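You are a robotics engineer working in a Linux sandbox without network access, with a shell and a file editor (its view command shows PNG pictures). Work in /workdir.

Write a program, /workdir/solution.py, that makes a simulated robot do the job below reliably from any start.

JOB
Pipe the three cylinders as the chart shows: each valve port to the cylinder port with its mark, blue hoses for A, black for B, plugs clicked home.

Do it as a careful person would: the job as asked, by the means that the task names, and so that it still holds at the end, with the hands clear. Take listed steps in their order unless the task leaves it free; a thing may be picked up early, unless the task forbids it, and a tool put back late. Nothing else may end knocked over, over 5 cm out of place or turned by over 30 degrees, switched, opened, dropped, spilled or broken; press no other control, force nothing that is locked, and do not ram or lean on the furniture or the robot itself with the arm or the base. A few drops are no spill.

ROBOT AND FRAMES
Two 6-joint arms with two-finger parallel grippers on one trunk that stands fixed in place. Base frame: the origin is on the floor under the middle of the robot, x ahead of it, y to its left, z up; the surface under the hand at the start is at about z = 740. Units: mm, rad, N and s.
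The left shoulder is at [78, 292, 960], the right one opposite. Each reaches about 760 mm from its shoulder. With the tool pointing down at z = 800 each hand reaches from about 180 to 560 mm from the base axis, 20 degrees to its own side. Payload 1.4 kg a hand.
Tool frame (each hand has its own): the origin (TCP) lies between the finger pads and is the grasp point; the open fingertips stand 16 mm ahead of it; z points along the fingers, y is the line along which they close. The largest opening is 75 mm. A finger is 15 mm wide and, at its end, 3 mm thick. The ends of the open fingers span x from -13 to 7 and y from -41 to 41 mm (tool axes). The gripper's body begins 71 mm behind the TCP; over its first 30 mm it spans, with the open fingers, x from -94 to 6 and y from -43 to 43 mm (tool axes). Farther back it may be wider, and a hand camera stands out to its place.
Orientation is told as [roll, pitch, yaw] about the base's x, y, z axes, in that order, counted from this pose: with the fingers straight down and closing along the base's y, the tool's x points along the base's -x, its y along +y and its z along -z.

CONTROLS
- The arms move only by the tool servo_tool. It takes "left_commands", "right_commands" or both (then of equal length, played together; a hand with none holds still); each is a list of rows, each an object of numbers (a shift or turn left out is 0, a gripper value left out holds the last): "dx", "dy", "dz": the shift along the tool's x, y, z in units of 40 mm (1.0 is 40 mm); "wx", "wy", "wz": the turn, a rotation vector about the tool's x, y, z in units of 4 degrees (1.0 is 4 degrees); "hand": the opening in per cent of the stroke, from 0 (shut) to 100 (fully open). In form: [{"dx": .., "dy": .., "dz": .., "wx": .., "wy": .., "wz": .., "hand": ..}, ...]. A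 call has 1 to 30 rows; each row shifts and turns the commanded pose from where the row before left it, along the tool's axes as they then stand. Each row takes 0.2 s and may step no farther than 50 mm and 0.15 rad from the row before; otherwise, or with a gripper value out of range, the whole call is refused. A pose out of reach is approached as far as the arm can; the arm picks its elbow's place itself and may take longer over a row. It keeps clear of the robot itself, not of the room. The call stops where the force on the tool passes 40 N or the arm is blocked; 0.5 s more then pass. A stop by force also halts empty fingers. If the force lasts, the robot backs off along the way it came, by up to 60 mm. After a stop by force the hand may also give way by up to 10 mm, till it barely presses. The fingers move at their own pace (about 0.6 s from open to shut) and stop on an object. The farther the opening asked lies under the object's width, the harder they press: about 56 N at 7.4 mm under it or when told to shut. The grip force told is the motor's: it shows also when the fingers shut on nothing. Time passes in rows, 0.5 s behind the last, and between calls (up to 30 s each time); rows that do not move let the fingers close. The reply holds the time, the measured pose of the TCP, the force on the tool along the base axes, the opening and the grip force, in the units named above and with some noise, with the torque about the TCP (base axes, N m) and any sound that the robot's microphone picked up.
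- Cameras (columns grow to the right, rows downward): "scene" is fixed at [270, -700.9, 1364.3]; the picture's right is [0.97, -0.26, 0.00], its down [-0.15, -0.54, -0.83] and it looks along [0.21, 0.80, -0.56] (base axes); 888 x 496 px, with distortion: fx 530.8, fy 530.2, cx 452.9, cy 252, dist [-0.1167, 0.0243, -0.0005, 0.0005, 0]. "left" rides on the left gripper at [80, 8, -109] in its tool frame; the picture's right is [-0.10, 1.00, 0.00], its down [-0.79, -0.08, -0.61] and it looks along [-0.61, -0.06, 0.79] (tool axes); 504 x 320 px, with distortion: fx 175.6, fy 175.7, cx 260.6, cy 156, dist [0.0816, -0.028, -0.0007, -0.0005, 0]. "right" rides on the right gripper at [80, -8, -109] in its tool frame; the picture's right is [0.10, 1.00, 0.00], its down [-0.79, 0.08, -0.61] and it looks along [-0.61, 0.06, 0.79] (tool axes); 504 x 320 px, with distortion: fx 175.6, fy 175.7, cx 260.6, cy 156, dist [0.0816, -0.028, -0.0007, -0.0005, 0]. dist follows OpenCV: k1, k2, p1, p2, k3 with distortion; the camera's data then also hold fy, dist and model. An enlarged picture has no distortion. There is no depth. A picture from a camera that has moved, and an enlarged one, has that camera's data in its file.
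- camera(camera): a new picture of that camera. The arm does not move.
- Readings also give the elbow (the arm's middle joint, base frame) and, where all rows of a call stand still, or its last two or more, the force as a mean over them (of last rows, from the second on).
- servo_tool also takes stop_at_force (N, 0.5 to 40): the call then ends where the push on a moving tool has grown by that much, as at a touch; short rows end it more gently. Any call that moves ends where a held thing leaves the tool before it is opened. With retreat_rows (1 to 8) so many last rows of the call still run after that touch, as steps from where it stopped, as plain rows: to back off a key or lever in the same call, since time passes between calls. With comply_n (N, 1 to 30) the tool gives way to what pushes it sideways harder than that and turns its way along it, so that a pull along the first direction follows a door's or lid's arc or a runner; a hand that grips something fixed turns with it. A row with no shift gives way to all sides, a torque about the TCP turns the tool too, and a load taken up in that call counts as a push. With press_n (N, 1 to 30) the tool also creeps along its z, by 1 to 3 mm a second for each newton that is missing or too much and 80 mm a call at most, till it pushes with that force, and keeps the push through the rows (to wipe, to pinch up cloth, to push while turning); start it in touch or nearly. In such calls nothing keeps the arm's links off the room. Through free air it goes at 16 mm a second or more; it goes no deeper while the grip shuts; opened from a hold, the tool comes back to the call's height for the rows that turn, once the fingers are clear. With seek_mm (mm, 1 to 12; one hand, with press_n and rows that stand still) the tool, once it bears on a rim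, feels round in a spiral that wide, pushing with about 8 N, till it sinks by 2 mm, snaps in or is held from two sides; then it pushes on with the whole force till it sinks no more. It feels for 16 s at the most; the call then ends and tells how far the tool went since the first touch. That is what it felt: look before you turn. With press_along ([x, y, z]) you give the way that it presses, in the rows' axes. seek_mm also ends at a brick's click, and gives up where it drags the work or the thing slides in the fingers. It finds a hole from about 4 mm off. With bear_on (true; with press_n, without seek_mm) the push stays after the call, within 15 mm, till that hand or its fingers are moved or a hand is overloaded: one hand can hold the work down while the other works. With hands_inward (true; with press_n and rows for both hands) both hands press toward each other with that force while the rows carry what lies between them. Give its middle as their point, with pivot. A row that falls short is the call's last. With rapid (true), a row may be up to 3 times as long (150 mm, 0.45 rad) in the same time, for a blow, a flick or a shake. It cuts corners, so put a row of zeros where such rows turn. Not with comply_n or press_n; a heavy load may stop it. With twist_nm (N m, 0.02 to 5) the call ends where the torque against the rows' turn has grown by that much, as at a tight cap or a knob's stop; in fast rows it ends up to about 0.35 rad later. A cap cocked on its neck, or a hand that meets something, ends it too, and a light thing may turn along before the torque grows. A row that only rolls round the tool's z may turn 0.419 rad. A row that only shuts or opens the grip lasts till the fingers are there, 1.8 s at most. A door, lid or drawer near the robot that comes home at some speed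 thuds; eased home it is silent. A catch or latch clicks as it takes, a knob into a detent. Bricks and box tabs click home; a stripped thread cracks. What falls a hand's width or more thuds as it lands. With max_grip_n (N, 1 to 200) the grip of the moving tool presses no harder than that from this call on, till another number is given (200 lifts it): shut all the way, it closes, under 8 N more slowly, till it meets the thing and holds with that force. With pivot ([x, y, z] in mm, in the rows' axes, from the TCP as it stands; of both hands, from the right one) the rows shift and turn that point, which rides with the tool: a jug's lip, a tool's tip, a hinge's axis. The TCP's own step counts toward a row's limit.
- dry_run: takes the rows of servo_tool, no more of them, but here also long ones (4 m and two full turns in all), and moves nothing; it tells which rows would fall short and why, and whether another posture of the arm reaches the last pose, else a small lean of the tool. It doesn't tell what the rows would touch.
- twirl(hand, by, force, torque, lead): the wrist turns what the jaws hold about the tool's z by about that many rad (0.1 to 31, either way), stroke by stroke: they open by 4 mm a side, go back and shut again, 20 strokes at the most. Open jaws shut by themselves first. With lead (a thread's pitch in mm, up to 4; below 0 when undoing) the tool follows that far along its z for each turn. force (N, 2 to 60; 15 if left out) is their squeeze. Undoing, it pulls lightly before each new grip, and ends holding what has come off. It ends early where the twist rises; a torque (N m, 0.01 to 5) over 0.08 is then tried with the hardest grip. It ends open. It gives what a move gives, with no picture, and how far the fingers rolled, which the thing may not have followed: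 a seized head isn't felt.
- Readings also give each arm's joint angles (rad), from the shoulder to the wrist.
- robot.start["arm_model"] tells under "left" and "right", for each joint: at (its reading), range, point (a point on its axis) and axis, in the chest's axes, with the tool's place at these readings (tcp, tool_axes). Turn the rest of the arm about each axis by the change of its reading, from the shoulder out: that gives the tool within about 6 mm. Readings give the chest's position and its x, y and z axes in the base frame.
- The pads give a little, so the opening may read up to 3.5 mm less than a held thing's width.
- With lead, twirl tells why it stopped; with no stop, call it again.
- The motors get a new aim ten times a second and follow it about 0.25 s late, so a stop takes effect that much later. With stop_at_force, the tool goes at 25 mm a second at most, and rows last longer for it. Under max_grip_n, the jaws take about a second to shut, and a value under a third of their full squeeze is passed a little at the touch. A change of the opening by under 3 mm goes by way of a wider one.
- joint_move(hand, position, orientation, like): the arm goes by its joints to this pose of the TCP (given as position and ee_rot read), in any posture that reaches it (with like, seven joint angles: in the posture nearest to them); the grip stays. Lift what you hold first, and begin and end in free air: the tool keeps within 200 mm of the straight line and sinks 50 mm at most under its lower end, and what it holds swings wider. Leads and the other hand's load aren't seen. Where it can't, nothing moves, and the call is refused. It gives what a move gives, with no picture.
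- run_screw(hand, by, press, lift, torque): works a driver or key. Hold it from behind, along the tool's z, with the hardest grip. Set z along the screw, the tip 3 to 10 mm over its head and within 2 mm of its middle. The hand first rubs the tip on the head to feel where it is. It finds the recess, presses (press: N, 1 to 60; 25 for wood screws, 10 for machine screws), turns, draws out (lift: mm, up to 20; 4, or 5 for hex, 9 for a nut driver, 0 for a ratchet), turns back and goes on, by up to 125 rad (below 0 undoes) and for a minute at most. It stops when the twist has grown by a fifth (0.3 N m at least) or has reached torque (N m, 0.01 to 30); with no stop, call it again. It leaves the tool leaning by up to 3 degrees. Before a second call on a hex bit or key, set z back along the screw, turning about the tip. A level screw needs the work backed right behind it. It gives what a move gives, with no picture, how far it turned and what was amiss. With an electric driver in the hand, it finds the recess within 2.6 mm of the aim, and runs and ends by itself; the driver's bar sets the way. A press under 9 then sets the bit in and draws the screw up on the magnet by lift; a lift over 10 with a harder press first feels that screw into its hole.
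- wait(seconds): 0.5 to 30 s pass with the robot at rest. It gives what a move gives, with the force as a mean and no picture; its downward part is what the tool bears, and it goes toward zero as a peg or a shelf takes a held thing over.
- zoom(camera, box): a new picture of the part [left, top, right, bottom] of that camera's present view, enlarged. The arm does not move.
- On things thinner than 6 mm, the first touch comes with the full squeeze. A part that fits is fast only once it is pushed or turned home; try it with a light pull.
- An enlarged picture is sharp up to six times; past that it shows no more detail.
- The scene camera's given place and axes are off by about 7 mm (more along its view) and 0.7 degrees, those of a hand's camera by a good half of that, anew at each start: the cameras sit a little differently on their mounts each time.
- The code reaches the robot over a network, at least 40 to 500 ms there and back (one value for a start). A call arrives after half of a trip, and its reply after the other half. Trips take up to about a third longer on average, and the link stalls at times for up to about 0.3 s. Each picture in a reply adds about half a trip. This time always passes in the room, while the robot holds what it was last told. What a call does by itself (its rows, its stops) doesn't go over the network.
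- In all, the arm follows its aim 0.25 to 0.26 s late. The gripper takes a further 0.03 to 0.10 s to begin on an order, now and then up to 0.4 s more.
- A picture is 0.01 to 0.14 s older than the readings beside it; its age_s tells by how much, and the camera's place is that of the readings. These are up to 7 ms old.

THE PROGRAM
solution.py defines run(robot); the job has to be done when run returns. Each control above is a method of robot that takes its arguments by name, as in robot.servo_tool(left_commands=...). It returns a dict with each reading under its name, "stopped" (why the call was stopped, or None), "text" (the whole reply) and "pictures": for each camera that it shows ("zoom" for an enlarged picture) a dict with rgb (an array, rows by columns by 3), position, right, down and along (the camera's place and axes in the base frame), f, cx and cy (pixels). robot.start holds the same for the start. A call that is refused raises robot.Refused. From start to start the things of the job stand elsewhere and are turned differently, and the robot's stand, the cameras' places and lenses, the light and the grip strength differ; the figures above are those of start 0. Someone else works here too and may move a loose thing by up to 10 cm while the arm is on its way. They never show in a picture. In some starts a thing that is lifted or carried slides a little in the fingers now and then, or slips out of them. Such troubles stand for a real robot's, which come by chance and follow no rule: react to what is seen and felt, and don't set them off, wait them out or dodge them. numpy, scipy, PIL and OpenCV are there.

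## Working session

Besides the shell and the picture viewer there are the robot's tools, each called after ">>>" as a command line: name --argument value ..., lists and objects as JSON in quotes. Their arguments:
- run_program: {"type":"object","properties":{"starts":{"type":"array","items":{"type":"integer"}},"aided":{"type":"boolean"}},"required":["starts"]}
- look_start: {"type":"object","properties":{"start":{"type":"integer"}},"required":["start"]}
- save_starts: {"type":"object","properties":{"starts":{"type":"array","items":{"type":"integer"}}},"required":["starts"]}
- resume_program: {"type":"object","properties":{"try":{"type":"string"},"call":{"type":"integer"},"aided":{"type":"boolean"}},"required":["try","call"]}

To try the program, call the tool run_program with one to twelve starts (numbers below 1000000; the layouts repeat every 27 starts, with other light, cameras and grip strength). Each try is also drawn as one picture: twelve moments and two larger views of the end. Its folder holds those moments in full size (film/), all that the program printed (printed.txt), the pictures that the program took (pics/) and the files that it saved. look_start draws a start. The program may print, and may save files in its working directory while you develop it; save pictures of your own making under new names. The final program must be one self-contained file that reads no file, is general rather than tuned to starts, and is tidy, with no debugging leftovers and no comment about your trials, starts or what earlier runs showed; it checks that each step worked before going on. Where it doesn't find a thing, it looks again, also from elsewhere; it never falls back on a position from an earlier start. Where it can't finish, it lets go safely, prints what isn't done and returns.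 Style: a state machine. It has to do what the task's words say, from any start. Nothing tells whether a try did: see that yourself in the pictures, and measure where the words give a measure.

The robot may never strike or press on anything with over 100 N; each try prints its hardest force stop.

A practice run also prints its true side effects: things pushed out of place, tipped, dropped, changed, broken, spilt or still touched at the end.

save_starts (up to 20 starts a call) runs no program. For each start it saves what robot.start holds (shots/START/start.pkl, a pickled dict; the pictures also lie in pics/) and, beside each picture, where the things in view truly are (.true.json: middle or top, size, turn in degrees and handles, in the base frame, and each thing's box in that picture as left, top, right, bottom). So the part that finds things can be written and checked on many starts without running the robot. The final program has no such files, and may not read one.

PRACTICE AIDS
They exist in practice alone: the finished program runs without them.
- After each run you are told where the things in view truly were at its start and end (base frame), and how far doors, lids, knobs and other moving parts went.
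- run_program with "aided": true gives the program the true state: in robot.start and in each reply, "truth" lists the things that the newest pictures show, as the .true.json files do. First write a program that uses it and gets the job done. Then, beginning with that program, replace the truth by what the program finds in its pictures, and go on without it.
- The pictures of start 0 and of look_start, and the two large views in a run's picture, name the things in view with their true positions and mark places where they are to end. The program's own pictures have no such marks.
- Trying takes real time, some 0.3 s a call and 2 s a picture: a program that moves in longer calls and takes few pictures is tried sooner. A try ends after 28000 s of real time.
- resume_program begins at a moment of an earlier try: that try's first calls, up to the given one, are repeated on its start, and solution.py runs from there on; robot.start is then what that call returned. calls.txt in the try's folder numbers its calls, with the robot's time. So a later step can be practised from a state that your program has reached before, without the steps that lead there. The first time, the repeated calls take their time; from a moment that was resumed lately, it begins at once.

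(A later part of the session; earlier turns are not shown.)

```bash
cd /workdir/dev; cat src/a_geom.py src/b_arm.py
```

```text
"""Pipes three cylinders to a valve block with six push-in hoses.

Places are given in the rig's frame: its origin lies on the table under the middle of the
valve block's face, x runs into the ports, y to the left and z up. Lengths are in mm.
"""
from dataclasses import dataclass, replace
from functools import lru_cache
from itertools import combinations, takewhile

import cv2
import numpy as np
from scipy.ndimage import map_coordinates
from scipy.spatial.transform import Rotation

X, Y, Z = np.eye(3)
TOOL_DOWN = np.diag([-1.0, 1.0, -1.0])


# ---------------------------------------------------------------- geometry

def rotation(vector):
    return cv2.Rodrigues(np.asarray(vector, float))[0]


def rotation_vector(matrix):
    return cv2.Rodrigues(np.ascontiguousarray(matrix))[0].ravel()


def frame(place=(0, 0, 0), axes=np.eye(3)):
    pose = np.eye(4)
    pose[:3, :3], pose[:3, 3] = axes, place
    return pose


def level_frame(place, heading):
    return frame(place, rotation(Z * heading))


def inverse(pose):
    return frame(-pose[:3, 3] @ pose[:3, :3], pose[:3, :3].T)


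def carried(pose, points):
    return np.asarray(points, float) @ pose[:3, :3].T + pose[:3, 3]


def shifted(pose, shift):
    return frame(pose[:3, 3] + shift, pose[:3, :3])


def twist_frame(twist, centre):
    """The motion that turns by twist[3:] about centre and shifts by twist[:3]."""
    turn = rotation(twist[3:])
    return frame(centre - turn @ centre + twist[:3], turn)


def twist_between(start, end):
    return np.r_[end[:3, 3] - start[:3, 3], rotation_vector(end[:3, :3] @ start[:3, :3].T)]


def unrolled(pose, like):
    """The pose, rolled about its x axis until it lies as much like the other as it can."""
    relative = pose[:3, :3].T @ like[:3, :3]
    return pose @ frame(axes=rotation(X * np.arctan2(relative[2, 1], relative[1, 1])))


def spread(shift, degrees):
    """The covariance of a twist with these standard deviations."""
    return np.diag(np.r_[np.ones(3) * shift, np.ones(3) * np.radians(degrees)] ** 2)


def unit(vectors):
    return vectors / (np.linalg.norm(vectors, axis=-1, keepdims=True) + 1e-12)


def grid(*axes):
    return np.stack(np.meshgrid(*axes), -1).reshape(-1, len(axes))


def distances_along(points):
    return np.r_[0, np.cumsum(np.linalg.norm(np.diff(points, axis=0), axis=1))]


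def wrapped(angle):
    return (angle + np.pi) % (2 * np.pi) - np.pi


def tool_axes(heading, tilt):
    """Fingers down, then tilted forward, then turned to the heading."""
    return rotation(Z * heading) @ rotation(-Y * tilt) @ TOOL_DOWN


class Trouble(Exception):
    """A step that cannot be carried out as things stand."""


# ---------------------------------------------------------------- arms

JOINTS = [0, 1, 3, 4, 5, 6]
STIFFNESS = np.array([80.0, 80.0, 80.0, 10.0, 10.0, 10.0])
FRICTION_LAG = np.radians([0.45, 1.05, 0.9, 0.85, 0.6, 0.6])
MAX_DROOP = np.radians([2.5, 2.5, 2.5, 7, 7, 3])
MAX_SHORTFALL = 32.0
READY_POSTURE = np.array([0.0, 0.6, 1.6, 0.5, np.pi / 2, 0.0])
JOINT_MARGIN = np.array([[0.1, 0.1, 0.7, 0.1, 0.15, 0.07], [0.1, 0.1, 0.25, 0.1, 0.15, 0.07]])
STROKE = 75.0
OFFSETS, SAG, MOUNT = slice(4, 10), slice(10, 16), slice(16, 22)


class Chain:
    """An arm's kinematics in the base frame, as its readings tell them."""

    def __init__(self, model, chest):
        self.zero = np.array(model['at'])[JOINTS]
        self.low, self.high = np.array(model['range'])[JOINTS].T
        self.points = np.array(model['point'])[JOINTS] + chest
        self.axes = unit(np.array(model['axis'])[JOINTS])
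        axes = Rotation.from_matrix(np.array(model['tool_axes']).T).as_matrix()
        self.tool = frame(np.array(model['tcp']) + chest, axes)
        self.ready = self.forward(READY_POSTURE)
        self.start_levers = self.jacobian(self.zero)[1][:3]

    def forward(self, joints):
        """The tool's pose, with each joint's axis and a point on it."""
        turn, shift, axes, points = np.eye(3), np.zeros(3), [], []
        for axis, point, angle in zip(self.axes, self.points, joints - self.zero):
            axes.append(turn @ axis)
            points.append(turn @ point + shift)
            turn = turn @ rotation(axis * angle)
            shift = points[-1] - turn @ point
        return frame(shift, turn) @ self.tool, np.array(axes), np.array(points)

    def jacobian(self, joints, point=None):
        pose, axes, points = self.forward(joints)
        point = pose[:3, 3] if point is None else point
        return pose, np.vstack([np.cross(axes, point - points).T, axes.T])

    def weight_torques(self, joints):
        """Roughly the torque (N m) that the arm's weight puts on each joint."""
        pose, axes, points = self.forward(joints)
        centres = np.array([(points[1] + points[2]) / 2, (points[2] + points[3]) / 2,
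                            (points[3] + points[4]) / 2, points[4], carried(pose, [-44, 0, -100])])
        borne = np.triu(np.ones((6, 6)))[:, 1:] * [1.2, 1.0, 0.45, 0.4, 0.7]
        levers = borne @ centres - borne.sum(1)[:, None] * points
        return (np.cross(levers, -Z) * axes).sum(1) * 9.81e-3

    def seed(self, goal):
        """Joint angles that face the goal, as a start for the inverse kinematics."""
        pose, axes, points = self.ready
        wrist, ready_wrist = (carried(p, [0, 0, -170]) - points[0] for p in (goal, pose))
        swing = np.arctan2(wrist[1], wrist[0]) - np.arctan2(ready_wrist[1], ready_wrist[0])
        roll = np.arctan2(goal[1, 1], goal[0, 1]) - np.arctan2(pose[1, 1], pose[0, 1]) - swing
        joints = READY_POSTURE.copy()
        joints[0] += wrapped(swing) * np.sign(axes[0, 2])
        joints[5] += wrapped(roll) * np.sign(axes[5, 2])
        return joints

    def backward(self, goal, joints):
        """The joint angles near the given ones that reach the goal, or None."""
        scale = np.array([1, 1, 1, 200, 200, 200.0])
        for _ in range(30):
            pose, jacobian = self.jacobian(joints)
            error, jacobian = twist_between(pose, goal) * scale, jacobian * scale[:, None]
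            if np.linalg.norm(error) < 0.02:
                return joints
            step = np.linalg.solve(jacobian.T @ jacobian + 25 * np.eye(6), jacobian.T @ error)
            joints = joints + step * min(1.0, 0.4 / np.abs(step).max())
        return None

    def allows(self, joints, margin):
        return np.all(np.array([joints - self.low, self.high - joints]) > margin)


class Arm:
    """One arm: where it truly is, by the calibration, and moves that allow for its soft joints."""

    def __init__(self, robot, side):
        self.robot, self.side, self.calibration = robot, side, Calibration()
        self.sign = 1 if side == 'left' else -1
        self.correction, self.sounds, self.towing = np.eye(4), '', False
        self.chain = Chain(robot.start['arm_model'][side], np.array(robot.start['chest position']))
        self.read(robot.start)
        self.aim, self.aim_known = self.reading, False
        self.lag, self.droop = FRICTION_LAG.copy(), np.zeros(6)
        self.mount = inverse(self.reading) @ camera_pose(robot.start['pictures'][side])

    def read(self, reply):
        axes = Rotation.from_euler('xyz', reply[self.side + '_ee_rot']).as_matrix() @ TOOL_DOWN
        self.reading = frame(reply[self.side + '_position'], axes)
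        self.angles = reply[self.side + '_joint angles']
        self.joints = self.joints_at(self.reading)
        self.opening = reply[self.side + '_finger_gap']
        self.sounds += str(reply.get('heard', ''))

    def joints_at(self, reading):
        told = np.array(self.angles)[JOINTS]
        joints = self.chain.backward(reading, told)
        return told if joints is None else joints

    def true_joints(self, joints):
        values = self.calibration.values
        return joints + values[OFFSETS] + values[SAG] * self.chain.weight_torques(joints)

    def rig(self):
        """The rig's pose in the frame of this arm's kinematics, corrected by the last look from nearby."""
        values = self.calibration.values
        return level_frame(values[:3] + self.chain.start_levers @ values[OFFSETS], values[3]) @ self.correction

    def pose(self, joints=None):
        """The tool's true pose in the rig's frame."""
        joints = self.joints if joints is None else joints
        return inverse(self.rig()) @ self.chain.forward(self.true_joints(joints))[0]

    def true_mount(self):
        return twist_frame(self.calibration.values[MOUNT], np.zeros(3)) @ self.mount

    def camera(self, joints=None):
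        return self.pose(joints) @ self.true_mount()

    def solve(self, pose, near=None, margin=JOINT_MARGIN):
        """The joint readings at which the tool truly has this pose, or None if out of reach."""
        goal = self.rig() @ pose
        true = self.chain.backward(goal, self.chain.seed(goal) if near is None else near)
        if true is None:
            return None
        joints = 2 * true - self.true_joints(true)
        joints = joints + true - self.true_joints(joints)
        return joints if self.chain.allows(joints, margin) else None

    def play(self, aims, opening=None):
        """Sends the motors through these joint angles. False if the robot stopped on the way."""
        rows = []
        for joints in aims:
            pose = self.chain.forward(np.clip(joints, self.chain.low + 0.01, self.chain.high - 0.01))[0]
            shift = pose[:3, 3] - self.aim[:3, 3]
            turn = rotation_vector(self.aim[:3, :3].T @ pose[:3, :3])
            count = int(max(np.linalg.norm(shift) / 48, np.linalg.norm(turn) / 0.145)) + 1
            for k in range(count):
                axes = self.aim[:3, :3] @ rotation(turn * k / count)
                values = np.r_[shift @ axes / 40, np.degrees(turn) / 4] / count
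                rows.append(dict(zip(('dx', 'dy', 'dz', 'wx', 'wy', 'wz'), values.tolist())))
            self.aim = pose
        if opening is not None:
            rows[0]['hand'] = 100 * opening / STROKE
        return self.send(rows)

    def send(self, rows):
        for first in range(0, len(rows), 30):
            reply = self.robot.servo_tool(**{self.side + '_commands': rows[first:first + 30]})
            self.read(reply)
            if reply['stopped'] or 'out of reach' in reply['text']:
                self.aim, self.aim_known = self.reading, False
                return False
        return True

    def take_up_aim(self):
        """In free air: makes the commanded pose a known one again, as after a stop."""
        if not self.aim_known:
            aim = self.reading
            turn = Rotation.from_matrix(aim[:3, :3] @ TOOL_DOWN).as_euler('xyz')
            self.read(self.robot.joint_move(hand=self.side, position=aim[:3, 3].tolist(),
                                            orientation=turn.tolist(), like=list(self.angles)))
            self.aim, self.aim_known = aim, True

    def path(self, poses, step):
        """Joint angles along straight legs through the poses, slowing down at the end."""
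        path = [self.joints]
        for goal in poses:
            first, last = path[-1], self.solve(goal, margin=0.03)
            if last is None:
                raise Trouble(f'a place is out of the {self.side} arm\'s reach')
            start = self.pose(first)
            twist = twist_between(start, goal)
            count = int(max(np.linalg.norm(twist[:3]) / step, np.linalg.norm(twist[3:]) / 0.12,
                            np.abs(last - first).max() / 0.14)) + 1
            shares = np.arange(1, count + 1) / count
            if goal is poses[-1] and np.linalg.norm(twist[:3]) / count > 10:
                shares = np.r_[shares[:-1], 1 - 0.45 / count, 1 - 0.15 / count, 1]
            leg = [first]
            for share in shares[:-1]:
                between = twist_frame(twist * share, start[:3, 3]) @ start
                leg.append(self.solve(between, leg[-1], margin=0.03))
                if leg[-1] is None:
                    break
            if leg[-1] is None or np.abs(leg[-1] - last).max() > 0.4:
                leg = [first] + [first + (last - first) * share for share in shares[:-1]]
            path += leg[1:] + [last]

    def move(self, *poses, step=35.0, opening=None, learn=True):
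        """Goes through the poses, each joint led by as much as friction holds it back. With a hose
        in tow it goes a short way at a time. False if the arm is stopped or held back."""
        path = self.path(poses, min(step, 18) if self.towing else step)
        earlier = path[np.maximum(np.arange(1, len(path)) - 2, 0)]
        steps = np.diff(path, axis=0)
        ways = np.clip((steps + 0.3 * (path[1:] - earlier)) / np.radians(0.1), -1, 1)
        ways = np.vstack([0.8 * ways[0], ways, ways[-1]])
        path = np.vstack([path, path[-1]])
        for part in np.array_split(np.arange(len(path)), max(len(path) // 4, 1) if self.towing and step > 10 else 1):
            if not self.play(path[part] + self.droop + self.lag * ways[part], opening):
                return False
            if np.linalg.norm((self.pose() - self.pose(path[part[-1]]))[:3, 3]) > MAX_SHORTFALL:
                self.ease()
                return False
        if learn and self.aim_known:
            way = ways[-1] * (np.abs(ways[-1]) == 1)
            miss = (path[-1] - self.joints) * np.abs(way)
            self.droop = np.clip(self.droop + 0.6 * miss, -MAX_DROOP, MAX_DROOP)
            self.lag = np.clip(self.lag + 0.17 * np.clip(miss, -0.015, 0.015) * way, 0.5 * FRICTION_LAG, 1.7 * FRICTION_LAG)
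        return True

    def push(self, pose, direction, forces, opening=None):
        """Holds the pose while it pushes along the direction with each of the forces (N) in turn."""
        joints = self.solve(pose, self.joints, margin=0.0)
        if joints is None:
            raise Trouble(f'the {self.side} arm is at a joint limit')
        jacobian = self.chain.jacobian(joints)[1]
        torques = jacobian[:3].T @ (self.rig()[:3, :3] @ direction) / 1000
        ways = np.clip(np.linalg.solve(jacobian, np.r_[direction, 0, 0, 0]) / 5e-4, -1, 1)
        return self.play([joints + self.droop + self.lag * ways * np.sign(force) + torques * force / STIFFNESS
                          for force in forces], opening)

    def ease(self):
        """Lets the joints rest where they are."""
        self.droop = np.clip(self.droop, -FRICTION_LAG / 2, FRICTION_LAG / 2)
        self.play([self.joints + self.droop])

    def set_fingers(self, opening):
        self.send([{'hand': 100 * opening / STROKE}, {'dx': 0.0}])
```

```bash
cd /workdir/dev; cat src/c_see.py src/d_rig.py
```

```text
# ---------------------------------------------------------------- pictures and edge models

NOT_BLUE, LIGHT, NOT_RED, ANY_CHANGE = range(4)


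def camera_pose(picture):
    axes = np.array([picture['right'], picture['down'], picture['along']]).T
    return frame(picture['position'], Rotation.from_matrix(axes).as_matrix())


class View:
    """How a hand's camera maps points to pixels, and which pixels the gripper hides."""

    def __init__(self, arm, data=None):
        data = data or arm.robot.start['pictures'][arm.side]
        self.focal = np.array([data['f'], data.get('fy', data['f'])])
        self.middle = np.array([data['cx'], data['cy']]) - 0.5
        self.dist = data.get('dist', np.zeros(5))
        self.hidden = np.zeros(data['rgb'].shape[:2], np.uint8)
        self.size = np.array(self.hidden.shape[::-1])
        for part in gripper_outline(arm.opening):
            self.hide(carried(inverse(arm.true_mount()), part))

    def pixels(self, points):
        """Where points, given in the camera's frame, show."""
        depth = np.maximum(points[..., 2], 1.0)
        x, y = points[..., 0] / depth, points[..., 1] / depth
        k1, k2, p1, p2 = self.dist[:4]
        if not k1:
            return np.stack([x, y], -1) * self.focal + self.middle
        square = np.minimum(x * x + y * y, 3.2)
        gain = 1 + k1 * square + k2 * square * square
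        bent = [x * gain + 2 * p1 * x * y + p2 * (square + 2 * x * x),
                y * gain + 2 * p2 * x * y + p1 * (square + 2 * y * y)]
        return np.stack(bent, -1) * self.focal + self.middle

    def hide(self, corners):
        outline = np.clip(self.pixels(corners), -5000, 5000).astype(np.int32)
        cv2.fillConvexPoly(self.hidden, cv2.convexHull(outline), 1)

    def shows(self, pixels, border=3):
        inside = np.all((pixels >= border) & (pixels <= self.size - 1 - border), -1)
        column, row = np.moveaxis(np.clip(pixels, 0, self.size - 1).astype(int), -1, 0)
        return inside & (self.hidden[row, column] == 0)


class Picture(View):
    """A picture from a hand's camera, whole or an enlarged part of it."""

    def __init__(self, arm, box=None):
        if box is None:
            data = arm.robot.camera(camera=arm.side)['pictures'][arm.side]
        else:
            data = arm.robot.zoom(camera=arm.side, box=[int(v) for v in box])['pictures']['zoom']
        super().__init__(arm, data)
        self.rgb, self.blurs = np.asarray(data['rgb'], np.float32), {}
        self.joints = arm.joints_at(camera_pose(data) @ inverse(arm.mount))
        red, green, blue = cv2.split(cv2.GaussianBlur(self.rgb, (0, 0), 0.6))
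        self.channels = np.dstack([250 * (red - blue) / (red + blue + 80), 0.7 * red + 0.3 * green, green - red])

    def blurred(self, sigma):
        level = round(4 * np.log2(sigma))
        if level not in self.blurs:
            self.blurs[level] = cv2.GaussianBlur(self.channels, (0, 0), 2 ** (level / 4))
        return self.blurs[level]


def close_up(arm, point, times):
    """A picture of what lies round a point of the rig's frame, enlarged so many times."""
    view = View(arm)
    part = view.size / times
    corner = np.clip(view.pixels(carried(inverse(arm.camera()), point)) - part / 2, 0, view.size - part)
    return Picture(arm, np.r_[corner, corner + part])


def gripper_outline(opening):
    """Convex parts, in the tool's frame, that cover what the camera sees of the gripper."""
    finger = np.array([(9, -1, 19), (9, 5, 19), (-4, -1, 19), (-20, -1, -3), (9, -1, -60), (9, 32, -60),
                       (9, 32, -71), (-60, -1, -36), (-60, 20, -50)], float) + Y * opening / 2
    body = [(x, y, z) for x in (9, -94) for y in (-50, 50) for z in (-52, -110)]
    return finger, finger * [1, -1, 1], np.array(body, float)


def rises(channels, pixels, half, which):
    """How much the chosen channel rises from half a step before each pixel to half a step behind it."""
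    outer, inner = (cv2.remap(channels, (pixels + side * half).astype(np.float32), None, cv2.INTER_LINEAR,
                              borderMode=cv2.BORDER_REPLICATE) for side in (1, -1))
    change = np.dstack([outer - inner, 0.7 * np.linalg.norm(outer - inner, axis=-1)])
    return np.take_along_axis(change, which.astype(int)[..., None], -1)[..., 0]


class Edges:
    """Points on a thing's edges. Each has a tangent, a normal that points to the side where its
    channel is higher, the way its face looks, a weight and how far (mm) it may be searched for."""

    def __init__(self, tolerance=0.3, rows=np.zeros((0, 15))):
        self.tolerance, self.rows = tolerance, rows

    def only(self, chosen):
        return Edges(self.tolerance, self.rows[chosen])

    def add(self, point, tangent, normal, facing, channel, weight, reach):
        self.rows = np.vstack([self.rows, np.r_[point, unit(tangent), unit(normal), facing, channel, weight, reach]])

    def line(self, start, end, normal, facing, channel, count, weight=1.0, reach=9.0):
        for share in (np.arange(count) + 0.5) / count:
            self.add(start + (end - start) * share, end - start, normal, facing, channel, weight, reach)

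    def rectangle(self, centre, across, up, facing, channel):
        for out, along, count in ((across, up, 3), (-across, up, 3), (up, across, 4), (-up, across, 4)):
            self.line(centre + out - 0.85 * along, centre + out + 0.85 * along, out, facing, channel, count)

    def circle(self, centre, across, up, radius, channel, count, sense=1, weight=1.0, reach=9.0):
        for angle in np.arange(count) * 2 * np.pi / count:
            out = across * np.cos(angle) + up * np.sin(angle)
            facing = np.cross(across, up)
            self.add(centre + radius * out, np.cross(facing, out), sense * out, facing, channel, weight, reach)

    def in_view(self, picture, seen):
        """The rows that show if the thing has the pose `seen` in the camera's frame, with their
        pixels, their normals in the picture and the pixels that a millimetre spans there."""
        points, tangents, normals, facings = np.split(self.rows[:, :12], 4, axis=1)
        local = carried(seen, points)
        pixels = picture.pixels(local)
        along = picture.pixels(carried(seen, points + 0.1 * tangents)) - pixels
        across = unit(along[:, ::-1] * [1, -1])
        width = 10 * ((picture.pixels(carried(seen, points + 0.1 * normals)) - pixels) * across).sum(1)
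        scale = picture.focal[0] / np.linalg.norm(local, axis=1)
        good = picture.shows(pixels) & (((facings @ seen[:3, :3].T) * local).sum(1) <= 0)
        good &= (np.abs(width) > 0.2 * scale) & (np.abs(width) * self.rows[:, 14] > 3) & (local[:, 2] > 20)
        return self.rows[good], pixels[good], (across * np.sign(width)[:, None])[good], scale[good]

    def match(self, picture, seen, radius):
        """Searches across each edge for it: the rows in view, their normals, the pixels found,
        whether one was found, and the pixels that a millimetre spans."""
        rows, pixels, normals, scale = self.in_view(picture, seen)
        if not len(rows):
            return rows, normals, pixels, np.zeros(0, bool), scale
        shares = np.linspace(-1, 1, 25)
        span = np.maximum(np.minimum(radius, rows[:, 14]) * scale, 2.0)
        probes = pixels[:, None] + normals[:, None] * (shares * span[:, None])[..., None]
        half = (normals * np.clip(0.22 * scale, 0.7, 1.6)[:, None])[:, None]
        rise = rises(picture.channels, probes, half, rows[:, 12:13])
        best = (rise * (1 - 0.4 * shares ** 2)).argmax(1)
        peak = rise[np.arange(len(best)), best]
        near = np.abs(shares - shares[best][:, None]) * span[:, None] < np.maximum(2.5, 0.6 * scale)[:, None]
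        mass = np.maximum(rise - 0.6 * peak[:, None], 0) * near
        offset = (mass * shares).sum(1) / (mass.sum(1) + 1e-9) * span
        return rows, normals, pixels + normals * offset[:, None], (best > 0) & (best < 24) & (peak > 5), scale

    def fit(self, pictures, seen, centre, covariance, radii):
        """Pulls the pose onto the pictures' edges, held back by its covariance (of a twist about
        centre, in the thing's frame). Returns the pose, the information that the edges gave,
        the number of edge points in view and the share of them that agree."""
        total, firmness = np.zeros(6), np.linalg.inv(covariance)
        for radius in radii:
            matches = [(picture, *self.match(picture, seen, radius)) for picture in pictures]
            for _ in range(3):
                information, pull, agreeing = np.zeros((6, 6)), np.zeros(6), 0
                for picture, rows, normals, found, good, scale in matches:
                    points, noise = rows[:, :3], np.hypot(0.6, self.tolerance * scale)
                    across = [(picture.pixels(carried(seen, points + 0.1 * d)) * normals).sum(1)
                              for d in (np.zeros(3), X, Y, Z)]
                    miss = (found * normals).sum(1) - across[0]
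                    slope = 10 * (np.array(across[1:]) - across[0]).T
                    slope = np.c_[slope, np.cross(points - centre, slope)]
                    lenience = np.maximum(noise, radius * scale / 3)
                    weight = good * (rows[:, 13] / noise) ** 2 / (1 + (miss / lenience) ** 2)
                    information += slope.T @ (slope * weight[:, None])
                    pull += slope.T @ (weight * miss)
                    agreeing += (good & (np.abs(miss) < 1.3 * noise)).sum()
                step = np.linalg.solve(information + firmness, pull - firmness @ total)
                seen, total = seen @ twist_frame(step, centre), total + step
        count = sum(len(match[1]) for match in matches)
        return seen, information, count, agreeing / max(count, 1)

    def scores(self, picture, seen, centre, twists, blur):
        """How well the blurred picture agrees with the edges, for each twist of the pose."""
        rows, _, normals, scale = self.in_view(picture, seen)
        wide = rows[:, 14] >= min(blur, 9)
        rows, normals, scale = rows[wide], normals[wide], scale[wide]
        if not len(rows):
            return np.zeros(len(twists))
        channels = picture.blurred(0.6 * blur * np.median(scale))
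        turns = Rotation.from_rotvec(twists[:, 3:]).as_matrix()
        points = (rows[:, :3] - centre) @ turns.transpose(0, 2, 1) + centre + twists[:, None, :3]
        pixels = picture.pixels(carried(seen, points))
        half = normals * np.maximum(blur * scale, 1.2)[:, None]
        rise = rises(channels, pixels, half, rows[None, :, 12])
        return (np.clip(rise, -10, 25) * picture.shows(pixels, 0)) @ rows[:, 13]

    def strength(self, picture, seen, blur):
        return self.scores(picture, seen, np.zeros(3), np.zeros((1, 6)), blur)[0] / self.rows[:, 13].sum()

    def search(self, picture, seen, centre, covariance, blurs, random):
        """Closes in on the best pose by drawing ever narrower samples of twists."""
        mean = np.zeros(6)
        for blur in blurs:
            twists = random.multivariate_normal(np.zeros(6), covariance, 300)
            scores = self.scores(picture, seen @ twist_frame(mean, centre), centre, twists, blur)
            best = twists[np.argsort(-scores)[:24]]
            mean, covariance = mean + best[:8].mean(0), 1.5 * np.cov(best.T)
        return seen @ twist_frame(mean, centre)


# ---------------------------------------------------------------- the rig and the calibration

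FITTING = 12.0
COLOURS = {'A': 'blue', 'B': 'black'}
PORT_FACES = {('valve', mark): np.array([0, (2.5 - k) * 38, 50.0])
              for k, mark in enumerate(('1A', '1B', '2A', '2B', '3A', '3B'))}
PORT_FACES.update({('cylinder', mark): np.array(place, float) for mark, place in (
    ('1A', (0, 200, 50)), ('1B', (0, 344, 50)), ('2A', (50, 72, 128)), ('2B', (50, -72, 128)),
    ('3A', (0, -200, 50)), ('3B', (0, -344, 50)))})
PORTS = {port: face - X * FITTING for port, face in PORT_FACES.items()}


def other_port(port):
    return 'cylinder' if port[0] == 'valve' else 'valve', port[1]


def colour_of(port):
    return COLOURS[port[1][1]]


def add_rings(edges, port):
    edges.circle(PORTS[port], Z, Y, 3.8, LIGHT, 12, reach=2.0)
    edges.circle(PORTS[port], Z, Y, 4.9, LIGHT, 12, sense=-1, reach=2.0)
    if port[1].endswith('A'):
        edges.circle(PORTS[port], Z, Y, 7.9, NOT_BLUE, 12)
    return edges


def rig_edges(plugged=()):
    """The labels, port rings, cylinder caps, base plate and buttons."""
    edges = Edges()
    for port, face in PORT_FACES.items():
        blue, valve, top = port[1].endswith('A'), port[0] == 'valve', face + 25.4 * Z
        if blue or valve:
            channel = NOT_BLUE if blue else LIGHT
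            edges.rectangle(face + 17.2 * Z, 12.05 * Y, 6.7 * Z, -X, channel)
            edges.rectangle(top + 12.1 * X, 12.15 * Y, 8.5 * X, Z, channel)
        if port not in plugged:
            add_rings(edges, port)
        if not valve:
            for side in (Y, -Y):
                corner = top + 13.9 * side - 3 * Z
                edges.line(corner, corner - 32 * Z, side, -side, LIGHT, 5, 0.5)
                edges.line(corner + 34 * X, corner + 34 * X - 32 * Z, side, side, LIGHT, 5, 0.3)
            edges.line(top + 34 * X - 10 * Y, top + 34 * X + 10 * Y, X, Z, LIGHT, 4, 0.5)
    front, back = np.array([1.7, 0, 1.25]), np.array([103.7, 0, 10.9])
    edges.line(front - 434 * Y, front + 434 * Y, -Z, -X, NOT_BLUE, 70, 0.6)
    for side in (Y, -Y):
        end = back + 439 * side
        edges.line(back + 125 * side, end - 5 * side, X, Z, NOT_BLUE, 20, 0.5)
        edges.line(end - 4 * X, end - 100 * X, side, Z, NOT_BLUE, 8, 0.7)
    for across in (-94.1, -18.1, 57.9):
        edges.circle(np.array([38, across, 94.5]), X, Y, 4.1, NOT_RED, 8)
    return edges


def finger_edges(opening):
    edges = Edges()
    for side in (1, -1):
        root, tip, heel, toe, inner, outer = (
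            np.array([x, side * (opening / 2 + y), z]) for x, y, z in (
                (7, 6.83, -14), (7, 1.7, 14), (-33, 0.35, -20), (-6, -0.8, 11), (7, 0.5, 12.45), (7, 2.5, 12.45)))
        edges.line(tip, root, side * Y, X, LIGHT, 10)
        edges.line(toe, heel, -side * Y, -side * Y, LIGHT, 10)
        edges.line(inner, outer, Z, X, LIGHT, 2)
    return edges


class Calibration:
    """The rig's place and an arm's joint offsets, sag and camera mount, from views of the rig."""

    VIEW_NOISE = spread(0.7, 0.2)

    def __init__(self):
        self.expected = np.r_[490, -20, 740, 0, np.zeros(6), 0, 0.0007, 0.0012, 0.007, 0.03, 0, np.zeros(6)]
        self.deviation = np.r_[35, 70, 6, 0.04, 0.02, 0.02, 0.02, 0.07, 0.04, 0.04,
                               0.001, 0.001, 0.001, 0.005, 0.012, 0.001, [3.0] * 3, [0.008] * 3]
        self.values, self.covariance = self.expected.copy(), np.diag(self.deviation ** 2)
        self.views = []

    def expect(self, part, values, deviation):
        """Before the first view: what is known of a part of the values from elsewhere."""
        self.expected[part], self.deviation[part] = values, deviation
        self.values, self.covariance = self.expected.copy(), np.diag(self.deviation ** 2)

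    def predict(self, arm, joints):
        """The camera's pose in the rig's frame, and its twist for each of the values."""
        tool, rig = arm.pose(joints), arm.rig()
        camera, to_rig = tool @ arm.true_mount(), rig[:3, :3].T
        by_joint = np.kron(np.eye(2), to_rig) @ arm.chain.jacobian(
            arm.true_joints(joints), carried(rig, camera[:3, 3]))[1]
        slope = np.zeros((6, len(self.values)))
        slope[:3, :3], slope[:, 3] = -to_rig, -np.r_[np.cross(Z, camera[:3, 3]), Z]
        slope[:, OFFSETS], slope[:, SAG] = by_joint, by_joint * arm.chain.weight_torques(joints)
        slope[:3, OFFSETS] -= to_rig @ arm.chain.start_levers
        slope[:, MOUNT] = np.kron(np.eye(2), tool[:3, :3])
        slope[:3, MOUNT][:, 3:] = np.cross(tool[:3, :3].T, camera[:3, 3] - tool[:3, 3]).T
        return camera, slope

    def doubt(self, slope):
        return slope @ self.covariance @ slope.T + self.VIEW_NOISE

    def add(self, arm, joints, camera, information):
        information = np.linalg.solve(np.eye(6) + information @ self.VIEW_NOISE, information)
        self.views.append((joints, camera, information))
        for _ in range(3 if len(self.views) < 8 else 1):
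            normal = np.diag(self.deviation ** -2.0)
            pull = normal @ (self.expected - self.values)
            for joints, camera, information in self.views:
                predicted, slope = self.predict(arm, joints)
                miss = twist_between(predicted, camera)
                weight = information / max(1.0, miss @ information @ miss / 20)
                normal, pull = normal + slope.T @ weight @ slope, pull + slope.T @ weight @ miss
            self.covariance = np.linalg.inv(normal)
            self.values = self.values + self.covariance @ pull


def find_fingers(arm, picture, random):
    """Pins the camera's mount down by where the open fingers show. False if they are not made out."""
    picture.hidden[:] = 0
    edges, doubt = finger_edges(arm.opening), spread(3, 0.05)
    starts = [edges.search(picture, inverse(arm.mount), np.zeros(3), doubt, (3, 2.5, 2, 1.5, 1.5), random)
              for _ in range(4)]
    fits = [edges.fit([picture], start, np.zeros(3), doubt, (3, 2, 1.5, 1.5)) for start in starts]
    seen, _, _, share = max(fits, key=lambda fit: fit[3])
    if share >= 0.6:
        arm.calibration.expect(slice(MOUNT.start, MOUNT.start + 3), -(arm.mount @ seen)[:3, 3], 0.6)
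    return share >= 0.6


def locate(arm, pictures, edges, random, learn=True, least=50):
    """Finds the camera's pose from the rig's edges in pictures taken at one pose, and corrects the
    arm by it. False if the rig is not made out, or shows fewer than the least edge points."""
    calibration, first, arm.correction = arm.calibration, pictures[0], np.eye(4)
    camera, slope = calibration.predict(arm, first.joints)
    doubt, centre, seen = calibration.doubt(slope), camera[:3, 3], inverse(camera)
    blur = np.sqrt(np.trace(doubt[:3, :3]) + np.trace(doubt[3:, 3:]) * np.linalg.norm(centre[::2]) ** 2)
    fits = [edges.fit(pictures, seen, centre, 2 * doubt, (5, 3, 2, 1.2))]
    if fits[0][3] < 0.7 and (blur > 12 or fits[0][2] > 0.8 * least):
        starts = [edges.search(first, seen, centre, 5 * doubt, (6, 5, 4, 3, 2.5, 2), random) for _ in range(2)]
        if blur > 12:
            twists = random.multivariate_normal(np.zeros(6), 1.5 * doubt, 6000)
            scores = np.concatenate([edges.scores(first, seen, centre, part, 10) for part in np.split(twists, 6)])
            starts += [edges.search(first, seen @ twist_frame(twist, centre), centre, spread(6, 1.3),
                                    (9, 7, 6, 5, 4, 3, 2.5, 2), random) for twist in twists[np.argsort(-scores)[:8]]]
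        fits += [edges.fit(pictures, start, inverse(start)[:3, 3], 2 * doubt, (5, 3, 2, 1.2)) for start in starts]
    seen, information, count, share = max(fits, key=lambda fit: fit[2] * fit[3])
    if count < least or share < (0.6 if blur > 12 else 0.5):
        return False
    if learn:
        calibration.add(arm, first.joints, inverse(seen), information)
    arm.correction = arm.camera(first.joints) @ seen
    return True
```

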